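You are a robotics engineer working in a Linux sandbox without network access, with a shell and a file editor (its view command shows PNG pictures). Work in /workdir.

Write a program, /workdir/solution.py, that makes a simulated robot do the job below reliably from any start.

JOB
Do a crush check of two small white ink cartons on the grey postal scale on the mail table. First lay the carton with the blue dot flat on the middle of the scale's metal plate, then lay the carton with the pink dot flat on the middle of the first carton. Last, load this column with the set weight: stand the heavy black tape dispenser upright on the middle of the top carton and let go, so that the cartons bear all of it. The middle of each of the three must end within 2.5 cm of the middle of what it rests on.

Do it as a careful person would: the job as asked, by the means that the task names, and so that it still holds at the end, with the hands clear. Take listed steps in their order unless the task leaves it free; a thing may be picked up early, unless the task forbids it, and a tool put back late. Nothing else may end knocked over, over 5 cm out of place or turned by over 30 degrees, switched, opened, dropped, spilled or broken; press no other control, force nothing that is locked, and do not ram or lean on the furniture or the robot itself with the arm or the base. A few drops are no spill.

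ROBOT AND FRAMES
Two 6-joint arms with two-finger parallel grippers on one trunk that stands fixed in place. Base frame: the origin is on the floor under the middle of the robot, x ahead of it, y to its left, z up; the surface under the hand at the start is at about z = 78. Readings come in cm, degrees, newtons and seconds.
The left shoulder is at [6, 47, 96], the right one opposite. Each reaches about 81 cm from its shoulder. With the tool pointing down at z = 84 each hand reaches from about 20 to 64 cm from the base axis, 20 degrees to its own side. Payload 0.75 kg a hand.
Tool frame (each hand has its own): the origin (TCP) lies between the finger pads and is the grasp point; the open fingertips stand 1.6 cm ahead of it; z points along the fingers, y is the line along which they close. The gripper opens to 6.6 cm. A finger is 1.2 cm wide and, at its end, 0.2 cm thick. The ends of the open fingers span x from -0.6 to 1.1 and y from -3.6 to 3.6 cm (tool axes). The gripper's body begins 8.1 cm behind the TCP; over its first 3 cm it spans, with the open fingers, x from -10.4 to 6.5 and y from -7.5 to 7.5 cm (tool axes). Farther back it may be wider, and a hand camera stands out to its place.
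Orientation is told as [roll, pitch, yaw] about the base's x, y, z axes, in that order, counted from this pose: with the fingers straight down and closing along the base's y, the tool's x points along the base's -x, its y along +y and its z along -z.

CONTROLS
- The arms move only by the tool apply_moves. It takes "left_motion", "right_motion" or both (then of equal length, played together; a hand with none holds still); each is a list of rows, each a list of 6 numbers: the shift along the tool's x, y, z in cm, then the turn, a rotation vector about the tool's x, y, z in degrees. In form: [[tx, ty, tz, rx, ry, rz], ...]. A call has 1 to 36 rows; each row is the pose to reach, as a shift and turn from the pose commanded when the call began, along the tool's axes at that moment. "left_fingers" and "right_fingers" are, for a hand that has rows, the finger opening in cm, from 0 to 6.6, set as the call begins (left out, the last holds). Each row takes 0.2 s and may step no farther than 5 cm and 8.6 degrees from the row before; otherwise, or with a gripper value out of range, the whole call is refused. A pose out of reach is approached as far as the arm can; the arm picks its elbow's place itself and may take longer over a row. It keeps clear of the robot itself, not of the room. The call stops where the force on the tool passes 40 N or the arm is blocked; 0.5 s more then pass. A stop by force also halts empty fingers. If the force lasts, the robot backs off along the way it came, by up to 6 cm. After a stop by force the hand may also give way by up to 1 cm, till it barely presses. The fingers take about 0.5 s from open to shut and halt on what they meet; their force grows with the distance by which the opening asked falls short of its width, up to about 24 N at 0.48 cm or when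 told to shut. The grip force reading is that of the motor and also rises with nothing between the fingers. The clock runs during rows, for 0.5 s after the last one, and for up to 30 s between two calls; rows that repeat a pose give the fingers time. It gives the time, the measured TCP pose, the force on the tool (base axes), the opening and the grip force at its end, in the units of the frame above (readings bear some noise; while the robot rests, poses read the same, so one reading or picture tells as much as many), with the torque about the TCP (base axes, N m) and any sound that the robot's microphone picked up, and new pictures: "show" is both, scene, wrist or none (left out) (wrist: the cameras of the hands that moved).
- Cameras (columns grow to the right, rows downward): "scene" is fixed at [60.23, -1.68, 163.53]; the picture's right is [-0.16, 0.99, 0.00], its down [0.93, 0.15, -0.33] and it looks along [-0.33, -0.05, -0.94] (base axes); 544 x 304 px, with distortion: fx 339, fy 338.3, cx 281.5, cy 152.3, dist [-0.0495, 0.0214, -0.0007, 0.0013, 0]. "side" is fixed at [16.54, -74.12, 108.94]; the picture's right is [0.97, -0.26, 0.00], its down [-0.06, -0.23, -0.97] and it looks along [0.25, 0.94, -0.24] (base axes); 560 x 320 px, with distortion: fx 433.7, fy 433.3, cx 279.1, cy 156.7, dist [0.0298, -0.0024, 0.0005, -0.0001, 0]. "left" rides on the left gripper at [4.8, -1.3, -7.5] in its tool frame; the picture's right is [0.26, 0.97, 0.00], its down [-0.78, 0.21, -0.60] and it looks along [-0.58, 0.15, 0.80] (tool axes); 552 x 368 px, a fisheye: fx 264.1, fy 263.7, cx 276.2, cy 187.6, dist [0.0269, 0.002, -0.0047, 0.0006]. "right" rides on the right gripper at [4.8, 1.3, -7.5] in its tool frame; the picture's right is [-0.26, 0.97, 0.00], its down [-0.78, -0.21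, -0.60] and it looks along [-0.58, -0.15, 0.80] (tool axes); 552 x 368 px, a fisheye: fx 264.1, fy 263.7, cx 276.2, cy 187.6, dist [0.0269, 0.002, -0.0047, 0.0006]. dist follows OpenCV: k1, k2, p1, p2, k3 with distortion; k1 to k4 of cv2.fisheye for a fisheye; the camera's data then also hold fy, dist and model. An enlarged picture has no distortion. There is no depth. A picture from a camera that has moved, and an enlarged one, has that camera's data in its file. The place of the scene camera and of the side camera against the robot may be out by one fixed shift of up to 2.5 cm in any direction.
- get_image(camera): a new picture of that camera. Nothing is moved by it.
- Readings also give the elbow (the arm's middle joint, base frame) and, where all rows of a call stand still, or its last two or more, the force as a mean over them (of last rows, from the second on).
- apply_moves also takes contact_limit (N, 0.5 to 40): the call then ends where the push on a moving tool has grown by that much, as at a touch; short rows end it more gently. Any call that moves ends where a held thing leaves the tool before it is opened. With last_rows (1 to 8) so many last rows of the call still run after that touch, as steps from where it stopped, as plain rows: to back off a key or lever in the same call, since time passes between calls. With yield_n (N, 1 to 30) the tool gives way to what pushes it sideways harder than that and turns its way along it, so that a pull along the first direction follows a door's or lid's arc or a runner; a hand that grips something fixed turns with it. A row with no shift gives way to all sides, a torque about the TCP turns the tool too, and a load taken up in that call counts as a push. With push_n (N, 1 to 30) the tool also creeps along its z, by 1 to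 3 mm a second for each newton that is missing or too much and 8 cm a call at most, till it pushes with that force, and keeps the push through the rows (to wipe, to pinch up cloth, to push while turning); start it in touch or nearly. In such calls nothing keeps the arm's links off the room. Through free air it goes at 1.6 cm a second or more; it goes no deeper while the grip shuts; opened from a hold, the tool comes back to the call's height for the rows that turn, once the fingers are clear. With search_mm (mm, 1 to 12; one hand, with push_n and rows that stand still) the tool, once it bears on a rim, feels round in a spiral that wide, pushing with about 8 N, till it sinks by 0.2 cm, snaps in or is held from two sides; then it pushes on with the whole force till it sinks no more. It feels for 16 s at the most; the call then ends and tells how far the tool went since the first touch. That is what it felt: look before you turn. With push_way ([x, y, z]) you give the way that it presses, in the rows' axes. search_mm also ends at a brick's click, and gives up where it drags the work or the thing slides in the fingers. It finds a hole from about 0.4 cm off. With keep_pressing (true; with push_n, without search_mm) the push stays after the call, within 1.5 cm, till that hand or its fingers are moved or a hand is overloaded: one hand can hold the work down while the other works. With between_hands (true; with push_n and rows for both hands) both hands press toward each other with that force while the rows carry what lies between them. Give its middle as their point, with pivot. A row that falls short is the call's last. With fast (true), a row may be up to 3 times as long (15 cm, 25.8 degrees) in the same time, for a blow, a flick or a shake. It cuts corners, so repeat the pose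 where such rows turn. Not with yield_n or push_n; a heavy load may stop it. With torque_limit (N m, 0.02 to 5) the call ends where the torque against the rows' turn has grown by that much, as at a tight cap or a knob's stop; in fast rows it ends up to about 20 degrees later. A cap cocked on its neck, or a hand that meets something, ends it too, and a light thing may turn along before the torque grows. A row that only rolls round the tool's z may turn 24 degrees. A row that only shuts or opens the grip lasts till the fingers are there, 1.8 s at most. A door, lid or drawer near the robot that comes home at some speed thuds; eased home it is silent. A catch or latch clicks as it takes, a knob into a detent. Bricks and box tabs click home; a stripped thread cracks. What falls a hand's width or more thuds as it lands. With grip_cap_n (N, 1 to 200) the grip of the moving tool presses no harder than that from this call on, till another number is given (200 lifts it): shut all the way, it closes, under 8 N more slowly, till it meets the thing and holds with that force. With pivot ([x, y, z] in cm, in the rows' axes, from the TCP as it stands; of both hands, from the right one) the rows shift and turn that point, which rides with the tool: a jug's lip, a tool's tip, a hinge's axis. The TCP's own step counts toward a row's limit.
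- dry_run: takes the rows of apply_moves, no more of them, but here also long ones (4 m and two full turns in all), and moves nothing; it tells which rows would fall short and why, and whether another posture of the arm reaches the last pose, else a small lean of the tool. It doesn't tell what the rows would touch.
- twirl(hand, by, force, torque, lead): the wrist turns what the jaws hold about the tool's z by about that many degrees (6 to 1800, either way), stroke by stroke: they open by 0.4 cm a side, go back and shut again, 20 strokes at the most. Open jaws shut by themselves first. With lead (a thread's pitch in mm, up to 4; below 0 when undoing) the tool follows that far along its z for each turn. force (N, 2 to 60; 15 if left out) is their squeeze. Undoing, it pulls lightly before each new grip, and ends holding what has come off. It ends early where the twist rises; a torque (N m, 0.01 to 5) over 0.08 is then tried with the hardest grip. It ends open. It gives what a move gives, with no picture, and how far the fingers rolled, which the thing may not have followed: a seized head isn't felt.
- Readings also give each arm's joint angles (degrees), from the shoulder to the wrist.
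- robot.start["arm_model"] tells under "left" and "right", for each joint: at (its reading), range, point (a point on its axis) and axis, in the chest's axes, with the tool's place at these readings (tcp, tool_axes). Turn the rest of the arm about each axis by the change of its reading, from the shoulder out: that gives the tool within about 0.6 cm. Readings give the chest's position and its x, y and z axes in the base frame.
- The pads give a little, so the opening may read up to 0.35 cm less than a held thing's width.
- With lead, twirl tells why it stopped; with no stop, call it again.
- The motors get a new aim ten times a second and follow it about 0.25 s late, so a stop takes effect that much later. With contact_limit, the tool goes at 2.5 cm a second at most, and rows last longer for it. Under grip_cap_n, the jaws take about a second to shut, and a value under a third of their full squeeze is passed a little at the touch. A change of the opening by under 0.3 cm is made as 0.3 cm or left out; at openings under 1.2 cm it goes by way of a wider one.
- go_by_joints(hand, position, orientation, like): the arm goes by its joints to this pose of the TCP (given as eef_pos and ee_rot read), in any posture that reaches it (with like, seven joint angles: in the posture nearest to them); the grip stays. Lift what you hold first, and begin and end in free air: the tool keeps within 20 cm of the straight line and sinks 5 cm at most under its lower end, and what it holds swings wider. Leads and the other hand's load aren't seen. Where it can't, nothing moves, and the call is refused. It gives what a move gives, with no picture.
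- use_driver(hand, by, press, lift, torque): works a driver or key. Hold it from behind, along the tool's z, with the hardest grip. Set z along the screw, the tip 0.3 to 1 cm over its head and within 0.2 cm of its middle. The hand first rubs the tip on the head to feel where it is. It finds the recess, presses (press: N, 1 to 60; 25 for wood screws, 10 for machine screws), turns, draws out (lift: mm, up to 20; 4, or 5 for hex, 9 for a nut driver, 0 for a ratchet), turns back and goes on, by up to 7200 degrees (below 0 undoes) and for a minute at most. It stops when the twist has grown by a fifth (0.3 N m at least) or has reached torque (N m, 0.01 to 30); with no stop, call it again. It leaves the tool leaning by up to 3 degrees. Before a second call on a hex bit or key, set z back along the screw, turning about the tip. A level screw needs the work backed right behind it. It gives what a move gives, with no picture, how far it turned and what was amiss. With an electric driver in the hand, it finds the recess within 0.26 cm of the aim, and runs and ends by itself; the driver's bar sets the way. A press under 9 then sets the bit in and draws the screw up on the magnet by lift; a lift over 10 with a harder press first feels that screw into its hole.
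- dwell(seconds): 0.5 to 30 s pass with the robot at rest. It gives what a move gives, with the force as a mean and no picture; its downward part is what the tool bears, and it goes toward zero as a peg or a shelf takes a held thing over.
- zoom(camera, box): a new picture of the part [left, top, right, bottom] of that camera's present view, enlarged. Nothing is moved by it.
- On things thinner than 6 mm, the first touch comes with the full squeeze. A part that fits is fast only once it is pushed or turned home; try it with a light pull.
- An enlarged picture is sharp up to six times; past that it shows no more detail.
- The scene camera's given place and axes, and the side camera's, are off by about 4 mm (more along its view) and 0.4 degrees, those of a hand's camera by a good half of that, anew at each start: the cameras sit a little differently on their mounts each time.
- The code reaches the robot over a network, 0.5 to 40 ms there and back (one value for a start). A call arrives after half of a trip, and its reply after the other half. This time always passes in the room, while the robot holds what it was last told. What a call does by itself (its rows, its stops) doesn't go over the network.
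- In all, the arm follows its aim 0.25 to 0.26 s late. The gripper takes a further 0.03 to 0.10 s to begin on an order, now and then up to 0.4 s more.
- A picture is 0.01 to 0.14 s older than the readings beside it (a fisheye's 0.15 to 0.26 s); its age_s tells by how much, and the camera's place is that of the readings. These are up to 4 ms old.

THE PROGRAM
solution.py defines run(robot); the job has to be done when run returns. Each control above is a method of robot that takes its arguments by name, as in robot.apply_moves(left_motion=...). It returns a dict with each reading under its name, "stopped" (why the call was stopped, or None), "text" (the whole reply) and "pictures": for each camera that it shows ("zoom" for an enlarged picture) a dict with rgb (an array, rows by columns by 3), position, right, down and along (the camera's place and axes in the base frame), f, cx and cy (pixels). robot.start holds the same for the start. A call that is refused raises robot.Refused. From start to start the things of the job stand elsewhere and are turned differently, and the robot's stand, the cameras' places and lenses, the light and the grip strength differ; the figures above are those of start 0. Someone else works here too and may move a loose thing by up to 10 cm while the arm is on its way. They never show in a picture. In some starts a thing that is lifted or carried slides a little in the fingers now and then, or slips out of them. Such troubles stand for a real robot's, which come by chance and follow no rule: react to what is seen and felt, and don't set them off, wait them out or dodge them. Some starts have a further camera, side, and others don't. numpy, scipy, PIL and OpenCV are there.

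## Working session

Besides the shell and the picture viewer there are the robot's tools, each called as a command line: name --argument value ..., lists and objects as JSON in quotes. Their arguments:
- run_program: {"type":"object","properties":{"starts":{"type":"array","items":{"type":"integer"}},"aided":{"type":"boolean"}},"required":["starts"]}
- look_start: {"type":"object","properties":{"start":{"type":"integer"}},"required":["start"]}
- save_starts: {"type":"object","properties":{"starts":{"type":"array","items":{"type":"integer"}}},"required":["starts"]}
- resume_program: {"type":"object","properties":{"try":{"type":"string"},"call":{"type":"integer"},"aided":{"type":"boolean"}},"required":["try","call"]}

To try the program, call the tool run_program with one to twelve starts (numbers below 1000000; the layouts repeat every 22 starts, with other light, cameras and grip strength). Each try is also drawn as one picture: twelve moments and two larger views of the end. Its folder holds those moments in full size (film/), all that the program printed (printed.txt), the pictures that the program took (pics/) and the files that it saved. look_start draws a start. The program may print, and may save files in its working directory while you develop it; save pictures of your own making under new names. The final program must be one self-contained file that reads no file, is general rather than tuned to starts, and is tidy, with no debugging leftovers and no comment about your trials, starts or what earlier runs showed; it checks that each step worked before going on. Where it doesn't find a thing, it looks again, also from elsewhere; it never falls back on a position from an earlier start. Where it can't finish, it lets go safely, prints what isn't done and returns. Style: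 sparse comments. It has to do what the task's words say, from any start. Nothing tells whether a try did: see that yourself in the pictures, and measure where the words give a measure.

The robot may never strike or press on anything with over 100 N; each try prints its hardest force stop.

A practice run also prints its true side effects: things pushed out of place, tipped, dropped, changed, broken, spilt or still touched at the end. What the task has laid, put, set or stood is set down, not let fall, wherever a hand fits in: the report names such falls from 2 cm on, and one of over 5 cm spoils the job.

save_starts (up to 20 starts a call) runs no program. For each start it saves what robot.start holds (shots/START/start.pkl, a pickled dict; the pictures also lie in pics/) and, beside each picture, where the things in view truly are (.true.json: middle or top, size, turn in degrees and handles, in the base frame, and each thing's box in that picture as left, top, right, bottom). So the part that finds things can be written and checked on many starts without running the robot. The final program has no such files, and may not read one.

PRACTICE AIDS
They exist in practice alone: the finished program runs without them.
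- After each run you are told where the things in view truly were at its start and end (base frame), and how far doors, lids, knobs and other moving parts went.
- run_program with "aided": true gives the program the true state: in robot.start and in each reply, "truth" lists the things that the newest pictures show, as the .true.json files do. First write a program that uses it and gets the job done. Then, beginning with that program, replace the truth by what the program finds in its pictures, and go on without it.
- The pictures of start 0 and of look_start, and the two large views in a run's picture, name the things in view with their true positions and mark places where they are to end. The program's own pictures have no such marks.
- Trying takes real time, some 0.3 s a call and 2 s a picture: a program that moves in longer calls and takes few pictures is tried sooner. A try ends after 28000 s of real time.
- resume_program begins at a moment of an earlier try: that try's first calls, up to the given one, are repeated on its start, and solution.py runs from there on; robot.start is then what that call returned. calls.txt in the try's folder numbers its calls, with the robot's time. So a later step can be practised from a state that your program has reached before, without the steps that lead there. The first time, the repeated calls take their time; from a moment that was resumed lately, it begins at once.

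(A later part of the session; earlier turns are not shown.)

```bash
cd /workdir; cat src/a_*.py src/b_*.py src/c_*.py
```

```text
"""Crush check: stack two ink cartons on the postal scale and load them with the tape dispenser.

Lengths are in cm, angles in degrees, poses are 4x4 matrices. The frame of a thing has its
origin under its middle, x along its length and z up.
"""
import copy

import cv2
import numpy as np
from scipy.spatial.transform import Rotation

TABLE = 78.0
UP = np.array([0.0, 0.0, 1.0])
TOOL_DOWN = np.diag([-1.0, 1.0, -1.0, 1.0])


# ---------------------------------------------------------------- geometry

def pose(position=(0, 0, 0), turn=(0, 0, 0)):
    T = np.eye(4)
    T[:3, :3] = Rotation.from_rotvec(turn, degrees=True).as_matrix()
    T[:3, 3] = position
    return T


def flat(x, y, z, yaw):
    return pose((x, y, z), (0, 0, yaw))


def raised(T, height):
    return pose((0, 0, height)) @ T


def inv(T):
    return np.linalg.inv(T)


def apply(T, points):
    return np.asarray(points, float) @ T[:3, :3].T + T[:3, 3]


def unit(v):
    return v / (np.linalg.norm(v, axis=-1, keepdims=True) + 1e-12)


def turn_of(R):
    return Rotation.from_matrix(R[:3, :3]).as_rotvec(degrees=True)


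def yaw_of(T):
    return np.degrees(np.arctan2(T[1, 0], T[0, 0]))


def tilt_of(T):
    return np.degrees(np.arccos(np.clip(T[2, 2], -1, 1)))


def levelled(T, z=None):
    return flat(T[0, 3], T[1, 3], T[2, 3] if z is None else z, yaw_of(T))


def apart(A, B):
    return np.linalg.norm(A[:2, 3] - B[:2, 3])


def nudged(T, step):
    """T shifted by step[:3] and turned about its own origin by step[3:], in base axes."""
    N = pose(turn=step[3:]) @ T
    N[:3, 3] = T[:3, 3] + step[:3]
    return N


def difference(A, B):
    """The step for which nudged(B, step) is A."""
    return np.r_[A[:3, 3] - B[:3, 3], turn_of(A[:3, :3] @ B[:3, :3].T)]


def between(A, B, shares):
    step = difference(B, A)
    return [nudged(A, step * share) for share in shares]


def wrapped(angle, period=360):
    return (angle + period / 2) % period - period / 2


def box_points(low, high, spacing=1.3):
    axes = [np.linspace(a, b, int((b - a) / spacing) + 2) for a, b in zip(low, high)]
    grid = np.stack(np.meshgrid(*axes), -1).reshape(-1, 3)
    return grid[box_distance(grid, low, high) > -1e-6]


def box_distance(points, low, high):
    d = np.maximum(np.asarray(low) - points, points - np.asarray(high))
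    return np.linalg.norm(np.maximum(d, 0), axis=-1) + np.minimum(d.max(-1), 0)


def along(corners, spacing):
    """Evenly spaced points of a polyline, and its tangents there."""
    corners = np.asarray(corners, float)
    points, tangents = [], []
    for a, b in zip(corners[:-1], corners[1:]):
        n = max(1, round(np.linalg.norm(b - a) / spacing))
        points.append(a + (b - a) * ((np.arange(n) + 0.5) / n)[:, None])
        tangents.append(np.tile(unit(b - a), (n, 1)))
    return np.vstack(points), np.vstack(tangents)


def rectangle(x0, x1, y0, y1, z):
    return [(x0, y0, z), (x1, y0, z), (x1, y1, z), (x0, y1, z), (x0, y0, z)]


# ---------------------------------------------------------------- pictures

class View:
    """A picture with its camera; `near` for that of a hand."""

    def __init__(self, picture, near=False):
        self.near = near
        self.rgb = np.asarray(picture["rgb"], np.float32)
        u, _, v = np.linalg.svd(np.array([picture[k] for k in ("right", "down", "along")], float).T)
        self.axes, self.position = u @ v, np.array(picture["position"], float)
        self.focal = np.array([picture["f"], picture.get("fy", picture["f"])])
        self.centre = np.array([picture["cx"], picture["cy"]])
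        self.fisheye = picture.get("model") == "fisheye"
        self.dist = np.array(picture.get("dist", np.zeros(5)), float)
        self.open = np.zeros(self.rgb.shape[:2], np.uint8)
        self.open[3:-3, 3:-3] = 1
        if self.fisheye:
            v, u = np.indices(self.open.shape)
            self.open[np.hypot(u - self.centre[0], v - self.centre[1]) > 1.07 * self.focal[0]] = 0
        grey = self.rgb.mean(-1)
        light = self.rgb[(grey > np.percentile(grey, 70)) & (self.rgb.max(-1) < 254)]
        if len(light) > 500:
            white = np.median(light, 0)
            self.rgb = self.rgb * (white.mean() / white).astype(np.float32)

    def project(self, points):
        x, y, z = np.moveaxis((np.asarray(points, float) - self.position) @ self.axes, -1, 0)
        if self.fisheye:
            r = np.hypot(x, y) + 1e-9
            t = np.minimum(np.arctan2(r, z), 1.5)
            gain = t * np.polyval(np.r_[self.dist[3::-1], 1], t * t) / r
            return np.stack([x * gain, y * gain], -1) * self.focal + self.centre
        z = np.maximum(z, 0.1)
        x, y = np.clip(x / z, -3, 3), np.clip(y / z, -3, 3)
        k1, k2, p1, p2, k3 = self.dist
        r2 = x * x + y * y
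        gain = 1 + r2 * (k1 + r2 * (k2 + r2 * k3))
        return np.stack([x * gain + 2 * p1 * x * y + p2 * (r2 + 2 * x * x),
                         y * gain + 2 * p2 * x * y + p1 * (r2 + 2 * y * y)], -1) * self.focal + self.centre

    def colours(self, pixels):
        return cv2.remap(self.rgb, pixels.astype(np.float32), None, cv2.INTER_LINEAR, borderMode=cv2.BORDER_REPLICATE)

    def shows(self, pixels):
        u, v = np.moveaxis(np.rint(pixels).astype(int), -1, 0)
        return self.open[np.clip(v, 0, self.open.shape[0] - 1), np.clip(u, 0, self.open.shape[1] - 1)] > 0

    def sample(self, points):
        """The median colour at those of the points that are in view."""
        pixels = self.project(points)[None]
        shown = self.shows(pixels)
        return np.median(self.colours(pixels)[shown], 0) if shown.any() else np.zeros(3)

    def hide(self, corners, margin=4):
        """Leave out the part of the picture that a convex body covers."""
        corners = np.asarray(corners, float)
        t = np.linspace(0, 1, 5)[:, None, None, None]
        pixels = self.project((corners[:, None] * t + corners[None] * (1 - t)).reshape(-1, 3))
        hull = cv2.convexHull(np.rint(pixels).astype(np.int32))
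        cv2.fillConvexPoly(self.open, hull, 0)
        cv2.polylines(self.open, [hull], True, 0, 2 * margin)

    def without(self, bodies):
        view = copy.copy(self)
        view.open = self.open.copy()
        for corners in bodies:
            view.hide(corners)
        return view

    def move(self, T):
        self.axes, self.position = T[:3, :3] @ self.axes, apply(T, self.position)

    def box_round(self, points, margin=12):
        pixels = self.project(points)
        size = self.open.shape[::-1]
        box = np.clip([pixels.min(0) - margin, pixels.max(0) + margin], 0, size).astype(int)
        return box.ravel().tolist() if (box[1] - box[0]).min() > 20 else None

    def pixels_per_cm(self, point):
        return self.focal[0] / np.linalg.norm(point - self.position)


# ---------------------------------------------------------------- the things

ANY = (0.0, 0.0, 0.0)
DARKER = (-1 / 3, -1 / 3, -1 / 3)
LIGHTER = (1 / 3, 1 / 3, 1 / 3)
YELLOWER = (0.5, 0.5, -1.0)


class Edges:
    """Points on edges of a thing; `inner` is the colour that the inner side has more of."""

    def __init__(self, name, points, tangents, outward, inner, weight=1.0):
        self.name, self.points, self.tangents, self.outward = name, points, tangents, outward
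        self.inner, self.weight = inner, weight

    def only(self, keep):
        return Edges(self.name, self.points[keep], self.tangents[keep], self.outward[keep], self.inner, self.weight)


def painted(name, corners, spacing, inner, weight=1.0):
    """The border of a patch on a top face, given anticlockwise."""
    points, tangents = along(corners, spacing)
    return Edges(name, points, tangents, np.cross(tangents, UP), inner, weight)


class Thing:
    """A known shape. `pose` is where it was last seen; `lost` tells that it has to be looked for."""
    sure, certain = 0.55, 0.85
    reaches = (0.9, 0.7, 0.5, 0.35, 0.25, 0.15, 0.15)

    def __init__(self, name):
        self.name, self.pose, self.lost, self.fell = name, None, True, False

    def tint(self, view, T):
        """From 0 to 1: whether the picture has the thing's colours at this pose."""
        return 1.0

    def clear(self, points, eye):
        """Whether the lines of sight through the points miss the thing."""
        steps = np.sinh(np.linspace(-3, 3, 31))
        return self.distance(points[:, None] + unit(points - eye)[:, None] * steps[:, None]).min(1) > 0

    def outline(self, name, lines, radius, eye, inner, weight=1.0, knobs=()):
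        """The parts of rounded edges and corners (knobs) that stand against the background."""
        points, tangents = (np.vstack(part) for part in zip(*(along(line, 0.5) for line in lines)))
        across = np.abs((unit(points - eye) * tangents).sum(1)) < 0.85
        points, side = points[across], unit(np.cross(tangents, points - eye))[across]
        points, outward = np.vstack([points, points]), np.vstack([side, -side])
        for knob in knobs:
            a = np.arange(12)[:, None] * np.pi / 6
            u = unit(np.cross(knob - eye, (0.3, 0.9, 0.1)))
            outward = np.vstack([outward, u * np.cos(a) + np.cross(unit(knob - eye), u) * np.sin(a)])
            points = np.vstack([points, np.tile(knob, (12, 1))])
        points = points + radius * outward
        edges = Edges(name, points, np.cross(outward, unit(points - eye)), outward, inner, weight)
        return edges.only(self.clear(points + 0.08 * outward, eye))

    def hull(self, spacing=99):
        x, y, z = self.size
        return box_points((-x / 2, -y / 2, 0), (x / 2, y / 2, z), spacing)

    def top(self):
        return self.pose @ pose((0, 0, self.size[2]))

    def under(self, point):
        return (abs(apply(inv(self.pose), point)[:2]) < np.array(self.size[:2]) / 2).all()


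class Dot:
    """The coloured dot of a carton by itself."""
    reaches = (1.0, 0.6, 0.3)

    def __init__(self, colour):
        a = np.linspace(0, 2 * np.pi, 49)
        self.colour = np.float32(colour)
        inner = 0.7 * np.maximum(self.colour, 0) - (0, 1, 0)
        self.circle = painted("mark", np.c_[1.8 * np.cos(a), 1.8 * np.sin(a), np.full(49, 2.4)], 1, inner)

    def edges(self, eye):
        return [self.circle]

    def tint(self, view, T):
        inside, outside = (view.sample(apply(T, self.circle.points * (k, k, 1))) for k in (0.65, 1.35))
        return np.clip(np.log((inside + 20) / (outside + 20)) @ self.colour / 0.03, 0, 1)


class Carton(Thing):
    size = (9.0, 6.0, 2.4)
    mark_height = 2.4
    lip, look_height, droop = 2.4, 3.0, 0.0
    holds = [(x, z, pitch, 0.25 * abs(x) + (z - 0.6) + ((pitch - 18) / 20) ** 2)
             for x in (0, -1, -2, 1, 2) for z in (0.6, 1.0) for pitch in (10, 20, 28, 35)]

    def __init__(self, name, colour):
        super().__init__(name)
        self.dot = Dot(colour)
        self.tint = self.dot.tint

    def distance(self, points):
        return box_distance(points, (-4.5, -3, 0), (4.5, 3, 2.4))

    def edges(self, eye):
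        foot = [rectangle(-4.5, 4.5, -3, 3, 0)]
        return [self.dot.circle,
                painted("rim", rectangle(-4.5, 4.5, -3, 3, 2.4), 0.35, ANY),
                self.outline("foot", foot, 0, eye, ANY, 0.2)]

    def likeness(self, plan):
        """How much each place of a plan view looks like the thing, and how it would be turned."""
        light = np.log(plan.rgb + 20)
        disc = plan.mean(light, lambda x, y: np.hypot(x, y) < 1.45)
        ring = [plan.mean(light, lambda x, y: (abs(np.hypot(x, y) - 2.45) < 0.3) & (np.cos(np.arctan2(y, x) - a) > 0.8))
                for a in np.arange(6) * np.pi / 3]
        darker = np.sort((ring - disc)[..., 1], 0)
        tinted = np.sort((disc - ring) @ self.dot.colour, 0)
        even = darker[1] - 0.5 * (darker[-2] - darker[1])
        return np.sqrt(np.clip(even, 0, 0.5) * np.clip(tinted[1], 0, 0.5)), np.zeros_like(even)

    def guesses(self, view, mark, slack):
        """Poses to try, given the likely pose of the thing's mark."""
        dot = fit(view, self.dot, mark, mark, (3, 3, slack[2], 0.1, 0.1, 0.1))
        first = 0 if self.pose is None else yaw_of(self.pose)
        return [flat(*dot.pose[:3, 3], first + turn) for turn in range(0, 180, 20) if dot.mark > 0.4]


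class Dispenser(Thing):
    size = (15.0, 5.8, 7.2)
    sure, certain = 0.4, 0.75
    mark_height = 6.5
    lip, look_height, droop = 4.3, 5.5, 1.2
    holds = [(x, z, pitch, 1.2 * abs(x - 0.4) + 0.8 * (z - 0.7) + 0.03 * abs(pitch - 12))
             for x in (0.4, -0.4, 1.2) for z in (0.7, 1.3, 2.0) for pitch in (4, 12, 20, 28, 35)]
    half, rounding = 2.88, 0.5
    wall = np.array([(-7.0, 0.5), (-7.0, 2.26), (-6.5, 3.07), (-5.2, 3.86), (-4.0, 4.56), (-3.2, 4.71),
                     (-2.4, 4.41), (-1.4, 3.96), (-0.3, 3.43), (1.0, 3.08), (2.3, 2.92), (3.7, 2.82),
                     (5.0, 3.3), (5.75, 4.3), (6.15, 5.25), (7.0, 5.25), (7.0, 0.5)])
    roll = (-2.75, 3.89, 3.33)
    tape_end = (6.6, 5.8)
    tape_half = 0.99

    def distance(self, points):
        x, y, z = np.moveaxis(points, -1, 0)
        top = self.wall[1:-1]
        slope = np.interp(x, (top[1:, 0] + top[:-1, 0]) / 2, np.diff(top[:, 1]) / np.diff(top[:, 0]))
        above = (z - np.interp(x, *top.T)) / np.hypot(1, slope)
        r = self.rounding
        d = np.stack([abs(x) - self.wall[-1, 0], abs(y) - self.half + r, np.maximum(above, self.wall[0, 1] - z)], -1)
        body = np.linalg.norm(np.maximum(d, 0), axis=-1) + np.minimum(d.max(-1), 0) - r
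        from_hub = np.hypot(x - self.roll[0], z - self.roll[1])
        roll = np.maximum(from_hub - self.roll[2], abs(y) - self.tape_half)
        hub = np.maximum(from_hub - 1.5, abs(y) - 2.3)
        return np.minimum(body, np.minimum(roll, hub))

    def edges(self, eye):
        side = self.half - self.rounding
        loop = np.vstack([self.wall, self.wall[:1]])
        lines = [np.insert(loop, 1, y, axis=1) for y in (-side, side)]
        lines += [[(x, -side, z), (x, side, z)] for x, z in self.wall[[0, -1]]]
        knobs = [np.array([x, y, z]) for x, z in self.wall[[0, 1, 2, -3, -2, -1]] for y in (-side, side)]
        (cx, cz, r), (ex, ez), h = self.roll, self.tape_end, self.tape_half
        leaves = np.arctan2(ez - cz, ex - cx) + np.arccos(r / np.hypot(ex - cx, ez - cz))
        a = np.linspace(leaves, 3.0, 14)
        path = np.vstack([[ex, ez], np.c_[cx + r * np.cos(a), cz + r * np.sin(a)]])
        tape = []
        for s in (-1, 1):
            points, tangents = along(np.insert(path, 1, s * h, axis=1), 0.35)
            sight = unit(points - eye)
            facing = (np.cross(tangents, (0, 1, 0)) * sight).sum(1) > 0.2
            beside = points[:, [0, 2]] + sight[:, [0, 2]] * (0.3 / np.maximum(abs(sight[:, 1:2]), 0.1))
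            on_roll = (s * sight[:, 1] < 0.02) & (np.hypot(*(beside - (cx, cz)).T) < r + 0.7)
            outward = np.tile((0.0, s, 0.0), (len(points), 1))
            tape.append(Edges("mark", points, tangents, outward, YELLOWER).only(facing & ~on_roll))
        end = painted("end", [(ex, -0.8 * h, ez), (ex, 0.8 * h, ez)], 0.25, YELLOWER)
        away = np.array([cx - eye[0], cz - eye[2]])
        back = np.arctan2(-away[1], -away[0]) + np.arccos(min(1.0, r / np.linalg.norm(away)))
        out = np.tile((np.cos(back), 0.0, np.sin(back)), (6, 1))
        limb = np.c_[np.full(6, cx), np.linspace(-0.8 * h, 0.8 * h, 6), np.full(6, cz)] + r * out
        limb = Edges("end", limb, np.tile((0.0, 1.0, 0.0), (6, 1)), out, YELLOWER).only(out[:, 0] < -0.3)
        return tape + [end, limb, self.outline("rim", lines, self.rounding, eye, DARKER, 0.7, knobs)]

    def tint(self, view, T):
        x = np.linspace(-1.5, 5.5, 15)
        tape = view.sample(apply(T, np.c_[x, 0 * x, 7.0 - 0.17 * x]))
        wall = view.sample(apply(T, np.vstack([np.insert(self.wall[3:-3], 1, y, axis=1) for y in (-2.4, 2.4)])))
        return np.clip((tape - wall) @ YELLOWER / (tape.mean() + 60) / 0.1, 0, 1) * (wall.mean() < tape.mean())

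    def likeness(self, plan):
        yellow = plan.rgb @ np.float32(YELLOWER)
        grey = plan.rgb.mean(-1)

        def score(yaw):
            def part(image, x0, x1, y0, y1):
                return plan.mean(image, lambda x, y: (x > x0) & (x < x1) & (y > y0) & (y < y1), yaw)
            strip = np.minimum(part(yellow, -5, 0, -0.7, 0.7), part(yellow, 0, 5, -0.7, 0.7))
            light = part(grey, -5, 5, -0.7, 0.7)
            flanks = [(-5, 5, -2.3, -1.3), (-5, 5, 1.3, 2.3)]
            beside = np.maximum(*(part(yellow, *f) for f in flanks))
            dark = np.minimum(*(part(grey, *f) for f in flanks))
            return (strip - beside) / (light + 60) * np.clip(3 * (1 - dark / (light + 1)), 0, 1)

        return plan.best_turn(score, np.arange(0, 180, 9))

    def guesses(self, view, mark, slack):
        return [mark @ flat(0, 0, 0, half) @ pose((s, 0, 0)) for s in (0.5, -0.9, 1.9, -2.3) for half in (0, 180)]


class Scale(Thing):
    """Its origin lies under the middle of the plate, with the panel toward -x."""
    size = (18.0, 20.0, 4.4)
    sure, certain = 0.65, 0.75
    reaches = (2.2, 1.8, 1.5, 1.2) + Thing.reaches
    mark_height = 3.1
    display = (-13.45, -10.95, -3.2, 3.2)

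    def distance(self, points):
        body = box_distance(points, (-14.3, -9.3, 0.7), (8.3, 9.3, 2.3)) - 0.7
        buttons = box_distance(points, (-13.7, -9, 2), (-10.7, 9, 4))
        return np.min([body, buttons, box_distance(points, (-9, -10, 3.9), (9, 10, 4.4))], 0)

    def edges(self, eye):
        lines = [rectangle(-14.3, 8.3, -9.3, 9.3, z) for z in (0.7, 2.3)]
        return [painted("mark", rectangle(*self.display, self.mark_height), 0.4, LIGHTER),
                painted("rim", rectangle(-9, 9, -10, 10, 4.4), 0.8, ANY),
                self.outline("foot", lines, 0.7, eye, DARKER, 0.3)]

    def likeness(self, plan):
        grey = np.log(plan.rgb.mean(-1) + 15)

        def score(yaw):
            def part(x0, x1, y0, y1):
                return plan.mean(grey, lambda x, y: (x > x0) & (x < x1) & (y > y0) & (y < y1), yaw)
            lit = np.minimum(part(-1, 1, -2.9, 0), part(-1, 1, 0, 2.9))
            panel = np.max([part(-2.3, -1.5, -3, 3), part(1.5, 2.3, -3, 3),
                            part(-1.2, 1.2, -4.5, -3.5), part(-1.2, 1.2, 3.5, 4.5)], 0)
            return lit - panel

        return plan.best_turn(score, np.arange(0, 180, 9))

    def guesses(self, view, mark, slack):
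        return [mark @ flat(0, 0, 0, half + turn) @ pose((12.2, 0, 0)) for turn in (0, -6, 6, -12, 12) for half in (0, 180)]
```

```bash
cd /workdir; cat src/e_*.py src/f_*.py
```

```text
# ---------------------------------------------------------------- arms

FULL_OPEN = 6.6
TIP = np.array([0.35, 0.0, 1.55])
WRIST = 20.0
REACH = 58.5


class Setback(Exception):
    """A step did not work out. The job goes on from what is seen next."""


def tool_pose(position, orientation):
    return pose(position, Rotation.from_euler("xyz", orientation, degrees=True).as_rotvec(degrees=True)) @ TOOL_DOWN


def fingers_at(x, y, z, heading, pitch):
    """The tool pose with its fingertips at a point, leaning forward along the heading."""
    return flat(x, y, z, heading) @ pose(turn=(0, -pitch, 0)) @ TOOL_DOWN @ pose(-TIP)


def finger_points(side, opening, levels, across=2):
    """Points round one finger, at levels measured up from its tip."""
    return [(x, side * (opening / 2 + y), TIP[2] - u) for u in levels
            for x in np.linspace(-0.15 - 0.33 * u, 0.85 + 0.33 * u, across)
            for y in (0.085 * u, min(0.22 + 0.43 * u, 2.7))]


class Fingertips(Thing):
    """The outline of the open fingertips in the hand's own camera."""
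    reaches = (0.5, 0.4, 0.3, 0.2, 0.1, 0.05)

    def edges(self, eye):
        lines = [("rim", (-1.12, 3.555, -1.445), (-0.13, 3.3, 1.555), (-1, -1, 0), 0.2),
                 ("mark", (-0.13, 3.3, 1.555), (0.82, 3.3, 1.555), (0, 0, 1), 0.12),
                 ("rim", (0.85, 3.5, 1.555), (1.45, 4.79, -1.445), (1, 1, 0), 0.2)]
        edges = []
        for mirror in np.array([(1, 1, 1), (1, -1, 1)], float):
            for name, a, b, outward, spacing in lines:
                points, tangents = along([a * mirror, b * mirror], spacing)
                edges.append(Edges(name, points, tangents, np.tile(outward * mirror, (len(points), 1)), DARKER))
        return edges


class Link:
    """The robot, with its newest readings."""

    def __init__(self, robot):
        self.robot, self.now = robot, dict(robot.start)

    def call(self, name, **arguments):
        try:
            reply = getattr(self.robot, name)(**arguments)
        except self.robot.Refused as refusal:
            raise Setback(f"{name} was refused: {refusal}") from None
        self.now.update(reply)
        return reply

    def picture(self, camera, box=None):
        if box:
            return self.call("zoom", camera=camera, box=box)["pictures"]["zoom"]
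        return self.call("get_image", camera=camera)["pictures"][camera]


class Arm:
    """One arm.

    Its joints stick, so every command leads each joint by the lag last seen on it.
    The hand is turned from its reading by `error`, which the pictures tell.
    """
    joints = [0, 1, 3, 4, 5, 6]

    def __init__(self, link, side):
        self.link, self.side = link, side
        model = link.now["arm_model"][side]
        chest = np.array(link.now["chest position"])
        self.zero = np.array(model["at"])[self.joints]
        self.pivots = np.array(model["point"])[self.joints] + chest
        self.axes = unit(np.array(model["axis"])[self.joints])
        self.tcp = np.array(model["tcp"]) + chest
        self.shoulder = self.pivots[1]
        self.error = np.zeros(6)
        self.aim, self.aim_known = self.reading, False
        self.lag = np.array([[-0.2, -1.6, -0.5, -0.2, -0.4, -0.3], [0.2, 0.6, 0.6, 0.2, 0.3, 0.2]])
        self.mount, self.mount_quality = np.eye(4), 0.0
        self.lens = View(link.now["pictures"][side])
        self.lens.move(inv(self.reading))
        lens_y = self.lens.position[1]
        self.body = np.vstack([box_points((-2, -7.5, -10), (2, 7.5, -7.1)),
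                               box_points((3.9, lens_y - 1.4, -9.6), (6.5, lens_y + 1.4, -7.3)),
                               box_points((-11.3, -2.5, -13.4), (-4, 2.5, -9.2), 2),
                               box_points((-3.5, -3.5, -22), (3.5, 3.5, -10), 4)])
        self.open_hand, self.shut_hand = (
            np.vstack([self.body] + [finger_points(s, opening, np.arange(0, 7.1, 0.5), 4) for s in (-1, 1)])
            for opening in (FULL_OPEN, 0))
        self.load, self.held = None, None

    def read(self, name):
        return self.link.now[f"{self.side}_{name}"]

    @property
    def reading(self):
        return tool_pose(self.read("eef_pos"), self.read("ee_rot"))

    @property
    def tool(self):
        return nudged(self.reading, self.error)

    @property
    def angles(self):
        return np.array(self.read("joint angles"))[self.joints]

    def bearing(self, point):
        return np.degrees(np.arctan2(point[1] - self.shoulder[1], point[0] - self.shoulder[0]))

    def stretch(self, T):
        """From the shoulder to the wrist, with the tool at T."""
        return T[..., :3, 3] - WRIST * T[..., :3, 2] @ pose(turn=self.error[3:])[:3, :3] - self.shoulder

    def spare(self, T):
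        """Reach left over with the tool at T; negative also where the wrist would be wound too far."""
        stretch = self.stretch(T)
        wound = (unit(stretch[..., :2]) * unit(-T[..., :2, 0])).sum(-1) < 0.05
        return np.where(wound, -99, REACH - np.linalg.norm(stretch, axis=-1))

    def jacobian(self, angles):
        T, pivots, axes = np.eye(4), [], []
        for pivot, axis, angle in zip(self.pivots, self.axes, angles - self.zero):
            pivots.append(apply(T, pivot))
            axes.append(T[:3, :3] @ axis)
            T = T @ pose(pivot, axis * angle) @ pose(-pivot)
        return np.vstack([np.radians(np.cross(axes, apply(T, self.tcp) - pivots)).T, np.transpose(axes)])

    @staticmethod
    def in_joints(J, step):
        return np.linalg.solve(J.T @ J + 1e-5 * np.eye(6), J.T @ step)

    def anchor(self):
        """Make the commanded pose known exactly. Only in free air."""
        if self.aim_known:
            return
        position = np.add(self.read("eef_pos"), UP).round(2).tolist()
        orientation = list(self.read("ee_rot"))
        try:
            reply = self.link.call("go_by_joints", hand=self.side, position=position, orientation=orientation,
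                                   like=list(self.read("joint angles")))
        except Setback:
            return
        self.aim, self.aim_known = tool_pose(position, orientation), not reply["stopped"]

    def slack(self):
        return self.in_joints(self.jacobian(self.angles), difference(self.aim, self.reading))

    def send(self, poses, **options):
        for k in range(0, len(poses), 36):
            part = poses[k:k + 36]
            rows = [np.r_[D[:3, 3], turn_of(D)].tolist() for D in inv(self.aim) @ np.array(part)]
            reply = self.link.call("apply_moves", **{f"{self.side}_motion": rows}, **options)
            self.aim = part[-1]
            if reply["stopped"] or "as far as the arm can" in reply["text"]:
                self.aim, self.aim_known = self.reading, False
                raise Setback(f"the {self.side} arm stopped: {reply['stopped'] or 'out of reach'}")

    def follow(self, path, learn=True):
        """Take the tool through the path's poses, one a row."""
        angles, here, slack = self.angles, self.reading, self.slack()
        J, poses, run = self.jacobian(angles), [], np.zeros(6)
        for T in (nudged(T, -self.error) for T in path):
            step = self.in_joints(J, difference(T, here))
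            rising, moving = step > 0, abs(step) > 0.04
            lead = np.where(rising, np.maximum(self.lag[1], slack), np.minimum(self.lag[0], slack))
            slack = np.where(moving, lead, slack)
            if not poses:
                poses.append(nudged(here, J @ slack))
            run = np.where(moving, np.where(run * step > 0, run, 0) + step, run)
            angles, here = angles + step, T
            J = self.jacobian(angles)
            poses.append(nudged(T, J @ slack))
        before = self.angles
        self.send(self.in_short_rows(poses + poses[-1:]))
        if learn:
            slack = self.slack()
            for j in np.flatnonzero((abs(run) > 0.15) & (abs(self.angles - before) > 0.15)):
                way = int(run[j] > 0)
                change = 0.7 * (slack[j] - self.lag[way, j])
                self.lag[way, j] += change
                self.lag[1 - way, j] += 0.4 * change
            self.lag = np.sort(np.clip(self.lag, -4.5, 4.5), 0)

    def in_short_rows(self, poses):
        rows, last = [], self.aim
        for T in poses:
            step = difference(T, last)
            n = int(max(np.linalg.norm(step[:3]) / 4.5, np.linalg.norm(step[3:]) / 8)) + 1
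            rows += between(last, T, np.arange(1, n + 1) / n)
            last = T
        return rows

    def move(self, targets, pace, learn=True):
        """Straight moves at about `pace` cm a row, each eased at both ends."""
        path = [self.tool]
        for target in targets:
            step = difference(target, path[-1])
            n = int(max(np.linalg.norm(step[:3]) / pace, np.linalg.norm(step[3:]) / (2 * pace))) + 1
            t = np.arange(1, n + 1) / n
            if n > 3:
                t = np.arange(1, n + 3) / (n + 2)
                t = 0.5 * t + 0.25 * (1 - np.cos(np.pi * t))
            path += between(path[-1], target, t)
        self.follow(path[1:], learn)

    def miss(self, target):
        """How far the fingertips are from where the target has them, in the target's axes."""
        return apply(inv(target) @ self.tool, TIP) - TIP

    def settle(self, target, within, tries=4):
        for _ in range(tries):
            if (abs(self.miss(target)) < within).all() and np.linalg.norm(difference(target, self.tool)[3:]) < 1.5:
                return
            self.move([target], 0.7)

    def touch_down(self, target, deepest):
        """Lower the tool in small steps to the target and beyond, till it is held up. False if it never is."""
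        height, free = self.tool[2, 3] - target[2, 3], []
        while height > -deepest:
            height -= 0.4
            self.follow([raised(target, height)], learn=False)
            behind, force = self.tool[2, 3] - target[2, 3] - height, self.read("ft_force")[2]
            if behind > 0.8 or (behind > 0.3 and free and force > max(free) + 2.5):
                return True
            if behind < 0.2:
                free.append(force)
        return False

    def ease(self):
        """Take the strain off the joints where they stand."""
        self.send(self.in_short_rows([nudged(self.reading, self.jacobian(self.angles) @ self.lag.mean(0))]))

    def fingers(self, opening):
        self.send([self.aim] * 5, **{f"{self.side}_fingers": opening})

    def grips(self):
        return 5.2 < self.read("opening") < 6.3 and self.read("grip_force") > 8

    def pinches(self):
        return self.read("opening") > 0.8 and self.read("grip_force") > 8

    def look(self, points=None):
        """A view from the hand, enlarged round the points if any are given."""
        box = None
        if points is not None:
            tips = [(0, -4.5, 0), (0, 4.5, 0), (-1, 0, 0)]
            box = self.lens.box_round(np.vstack([apply(inv(self.tool), points), tips]))
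        view = View(self.link.picture(self.side, box), near=True)
        reading, opening = self.reading, self.read("opening")
        if opening > FULL_OPEN - 0.1 and self.mount_quality < 0.95:
            tips = fit(view, Fingertips("fingertips"), reading @ self.mount, reading, (0.3, 0.3, 0.3, 0.02, 0.02, 0.02))
            if tips.quality > max(0.7, self.mount_quality):
                self.mount, self.mount_quality = inv(reading) @ tips.pose, tips.quality
        view.move(self.tool @ inv(reading @ self.mount))
        for side in (-1, 1):
            root = [(x, side * (opening / 2 + 0.5), -7) for x in (-2.5, 2.5)]
            view.hide(apply(self.tool, finger_points(side, opening, (0, 5.7)) + root))
        return view

    def straighten(self, view, seen, yaw=None):
        """Learn the hand's error from a thing seen that stands level, at a known yaw if one is given."""
        level = flat(*seen[:3, 3], yaw_of(seen) if yaw is None else yaw)
        before = self.tool
        error = np.r_[0, 0, 0, turn_of(level @ inv(seen) @ pose(turn=self.error[3:]))]
        if np.linalg.norm(error[3:5]) < 10 and abs(error[5]) < 10:
            self.error = error
        change = self.tool @ inv(before)
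        view.move(change)
        return change @ seen


# ---------------------------------------------------------------- planning

class Room:
    """What is known of the table. The machines behind the scale count as one wall."""

    def __init__(self):
        self.scale = Scale("scale")
        self.layers = [Carton("blue carton", (-1.0, 0.0, 1.0)), Carton("pink carton", (1.0, -1.0, 0.0)),
                       Dispenser("tape dispenser")]
        self.things = [self.scale] + self.layers
        self.front, self.back = 29.0, 62.0

    def bound(self):
        x = self.scale.pose[0, 3]
        self.front, self.back = x - 22, x + 12

    def others(self, thing=None):
        return [other for other in self.things if other is not thing and other.pose is not None]

    def distance(self, points, skip=None):
        """From each point to the nearest thing, or to the robot's own platform."""
        platform = box_distance(points, (-50, -70, 0), (18, 70, 84))
        return np.min([platform] + [other.distance(apply(inv(other.pose), points)) for other in self.others(skip)], 0)

    def clearance(self, points, skip=None):
        return min(self.distance(points, skip).min(), self.back - points[:, 0].max())

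    def support(self, thing):
        return self.things[self.things.index(thing) - 1]

    def bearers(self, thing):
        """The things on which this one may have come to rest."""
        return [other for other in self.others(thing) if not (other.lost or isinstance(other, Dispenser))]

    def floor(self, thing, point):
        return max([TABLE] + [other.top()[2, 3] for other in self.bearers(thing) if other.under(point)])

    def above(self, thing):
        """What lies on a thing, topmost first."""
        def covers(other):
            points = apply(inv(thing.pose) @ other.pose, other.hull(1.5))
            return points[:, 2].mean() > thing.size[2] and (abs(points[:, :2]) < np.divide(thing.size[:2], 2)).all(1).any()

        return sorted(filter(covers, self.others(thing)), key=lambda other: -other.pose[2, 3])

    def correct(self, thing, T, but=None):
        """Give a thing a better pose; what lies on it goes along."""
        for other in self.above(thing):
            if other is not but:
                other.pose = T @ inv(thing.pose) @ other.pose
        thing.pose = T

    def seated(self, thing):
        """Whether a thing stands as it should, and all under it too."""
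        if thing is self.scale:
            return not thing.lost
        support = self.support(thing)
        return (not (thing.lost or thing.fell) and self.seated(support) and tilt_of(thing.pose) < 7
                and apart(thing.pose, support.pose) < (2.3 if self.above(thing) else 1.7)
                and abs(thing.pose[2, 3] - support.top()[2, 3]) < 1.2)

    def loose(self):
        return [thing for thing in self.layers if not self.seated(thing)]


class Move:
    """A thing taken with `grip`, the tool's pose on it, and carried or slid to `goal`."""

    def __init__(self, kind, arm, thing, grip, goal, cost):
        self.kind, self.arm, self.thing, self.grip, self.goal, self.cost = kind, arm, thing, grip, goal, cost
        self.tries = 0


def cheapest(moves):
    return min((move for move in moves if move and move.cost < np.inf), key=lambda move: move.cost, default=None)


class Planner:
    """Chooses the next move: onto the column, or first to a place from which that can be done."""

    def __init__(self, room, arms, stacker, failed):
        self.room, self.arms, self.stacker, self.failed = room, arms, stacker, failed

    def next_move(self):
        room = self.room
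        thing, *rest = room.loose()
        middle = room.support(thing).top()[:3, 3]
        for other in sorted(rest, key=lambda other: -other.pose[2, 3]):
            if other in room.above(thing) or other.distance(apply(inv(other.pose), [middle]))[0] < thing.size[0] / 2 + 3:
                return self.relay(other, away_from=thing)
        move = self.stack(thing, thing.pose) if self.stacker in self.arms else None
        if move is None or move.cost > 2.5:
            move = cheapest([move, self.relay(thing)])
        if move is None or move.cost > 4:
            move = cheapest([move, self.slide(thing)])
        for other in sorted(rest, key=lambda other: apart(other.pose, thing.pose)):
            move = move or self.relay(other, away_from=thing)
        return move

    def cost(self, arm, thing, T, hand):
        spare = arm.spare(T)
        gap = self.room.clearance(apply(T, hand), thing) - 0.6 if spare > 0 else 0
        if gap <= 0:
            return np.inf
        failures = sum(apart(T, F) < 1 and np.linalg.norm(difference(T, F)[3:]) < 6 for F in self.failed)
        return 0.3 * max(0, 2.5 - spare) + 1.5 * max(0, 0.8 - gap) + failures

    def grips(self, arm, thing, at):
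        """The ways in which an arm can take the thing at a pose, with their costs."""
        for x, z, pitch, cost in thing.holds:
            for heading in (0, 180):
                grip = fingers_at(x, 0, z, heading, pitch)
                if arm.spare(at @ grip) > 0 and thing.distance(apply(grip, arm.body)).min() > 0.6:
                    total = cost + self.cost(arm, thing, at @ grip, arm.open_hand)
                    if total < np.inf:
                        yield total, grip

    def stack(self, thing, at):
        arm, support = self.stacker, self.room.support(thing)
        top = support.top()[:3, 3]
        yaw = arm.bearing(top) if support is self.room.scale else yaw_of(support.pose)
        return cheapest(Move("stack", arm, thing, grip, goal, cost + self.cost(arm, thing, goal @ grip, arm.body))
                        for cost, grip in self.grips(arm, thing, at) for goal in (flat(*top, yaw), flat(*top, yaw + 180)))

    def spots(self, thing, away_from):
        """Free places on the table beside the scale, with a cost for crowding."""
        room, middle = self.room, self.room.scale.pose[1, 3]
        spots = np.array([flat(x, y, TABLE, yaw) for x in np.arange(room.front + 5, room.back - 6, 2)
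                          for y in np.arange(middle - 34, middle - 12, 2) for yaw in range(-180, 180, 15)])
        points = np.einsum("sij,pj->spi", spots[:, :3, :3], thing.hull(2.5)) + spots[:, None, :3, 3]
        gap = np.minimum(room.distance(points, thing).min(1), points[..., 0].min(1) - room.front + 2)
        gap = np.min([gap, room.back - points[..., 0].max(1), points[..., 1].min(1) - middle + 38], 0)
        if away_from:
            gap = np.minimum(gap, away_from.distance(apply(inv(away_from.pose), points)).min(1) - 5)
        free = gap > 2.2
        return spots[free], 0.5 * np.maximum(0, 4 - gap[free])

    def relay(self, thing, away_from=None, takes=None):
        """Put a thing on a free place: one from which it can be stacked, or at need any away from another thing."""
        takes = takes or [(cost, grip, arm) for arm in self.arms for cost, grip in self.grips(arm, thing, thing.pose)]
        if not takes:
            return None
        spots, crowding = self.spots(thing, away_from)
        later = np.max([self.stacker.spare(spots @ fingers_at(0, 0, 1, heading, 25)) for heading in (0, 180)], 0)
        turn = abs(wrapped(np.degrees(np.arctan2(spots[:, 1, 0], spots[:, 0, 0])) - yaw_of(thing.pose)))
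        way = np.linalg.norm(spots[:, :2, 3] - thing.pose[:2, 3], axis=1)
        effort = 1.2 + crowding + 0.005 * turn + 0.02 * way
        moves = []
        for cost, grip, arm in sorted(takes, key=lambda take: take[0])[:3]:
            spare = arm.spare(spots @ grip)
            for k in np.argsort(effort + 0.3 * np.maximum(0, 3 - later) + 0.3 * np.maximum(0, 3 - spare))[:5]:
                then = self.stack(thing, spots[k])
                total = cost + effort[k] + self.cost(arm, thing, spots[k] @ grip, arm.open_hand)
                moves.append(Move("relay", arm, thing, grip, spots[k], total + (then.cost if then else 5 if away_from else np.inf)))
        return cheapest(moves)

    def slide(self, thing):
        """Draw a carton by its top, with shut fingers, to where it can be taken."""
        if not isinstance(thing, Carton):
            return None
        room, start = self.room, thing.pose
        presses = []
        for arm in self.arms:
            for pitch, turn in ((25, 0), (35, 0), (45, 0), (35, -25), (35, 25)):
                T = fingers_at(*thing.top()[:3, 3], arm.bearing(start[:3, 3]) + turn, pitch)
                presses.append((self.cost(arm, thing, T, arm.open_hand) + 0.01 * (pitch + abs(turn)), T, arm))
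        presses.sort(key=lambda press: press[0])
        hull = apply(start, thing.hull(1.5))
        least = min(1.0, room.distance(hull, thing).min() - 0.1)
        moves = []
        for length in (3, 5, 7, 10, 13):
            for angle in np.radians(np.arange(90, 271, 22.5)):
                shifts = [pose((s * np.cos(angle), s * np.sin(angle), 0)) for s in np.linspace(0, length, 7)[1:]]
                if apply(shifts[-1], hull)[:, 0].min() < room.front or any(
                        room.distance(apply(shift, hull), thing).min() < least for shift in shifts):
                    continue
                goal = shifts[-1] @ start
                then = self.stack(thing, goal)
                later = then.cost if then else 3 + min([np.inf] + [c for arm in self.arms for c, _ in self.grips(arm, thing, goal)])
                for cost, T, arm in presses:
                    if cost + later < np.inf and all(self.cost(arm, thing, shift @ T, arm.shut_hand) < np.inf for shift in shifts):
                        moves.append(Move("slide", arm, thing, inv(start) @ T, goal, 1.2 + cost + later + 0.06 * length))
                        break
        return cheapest(moves)
```

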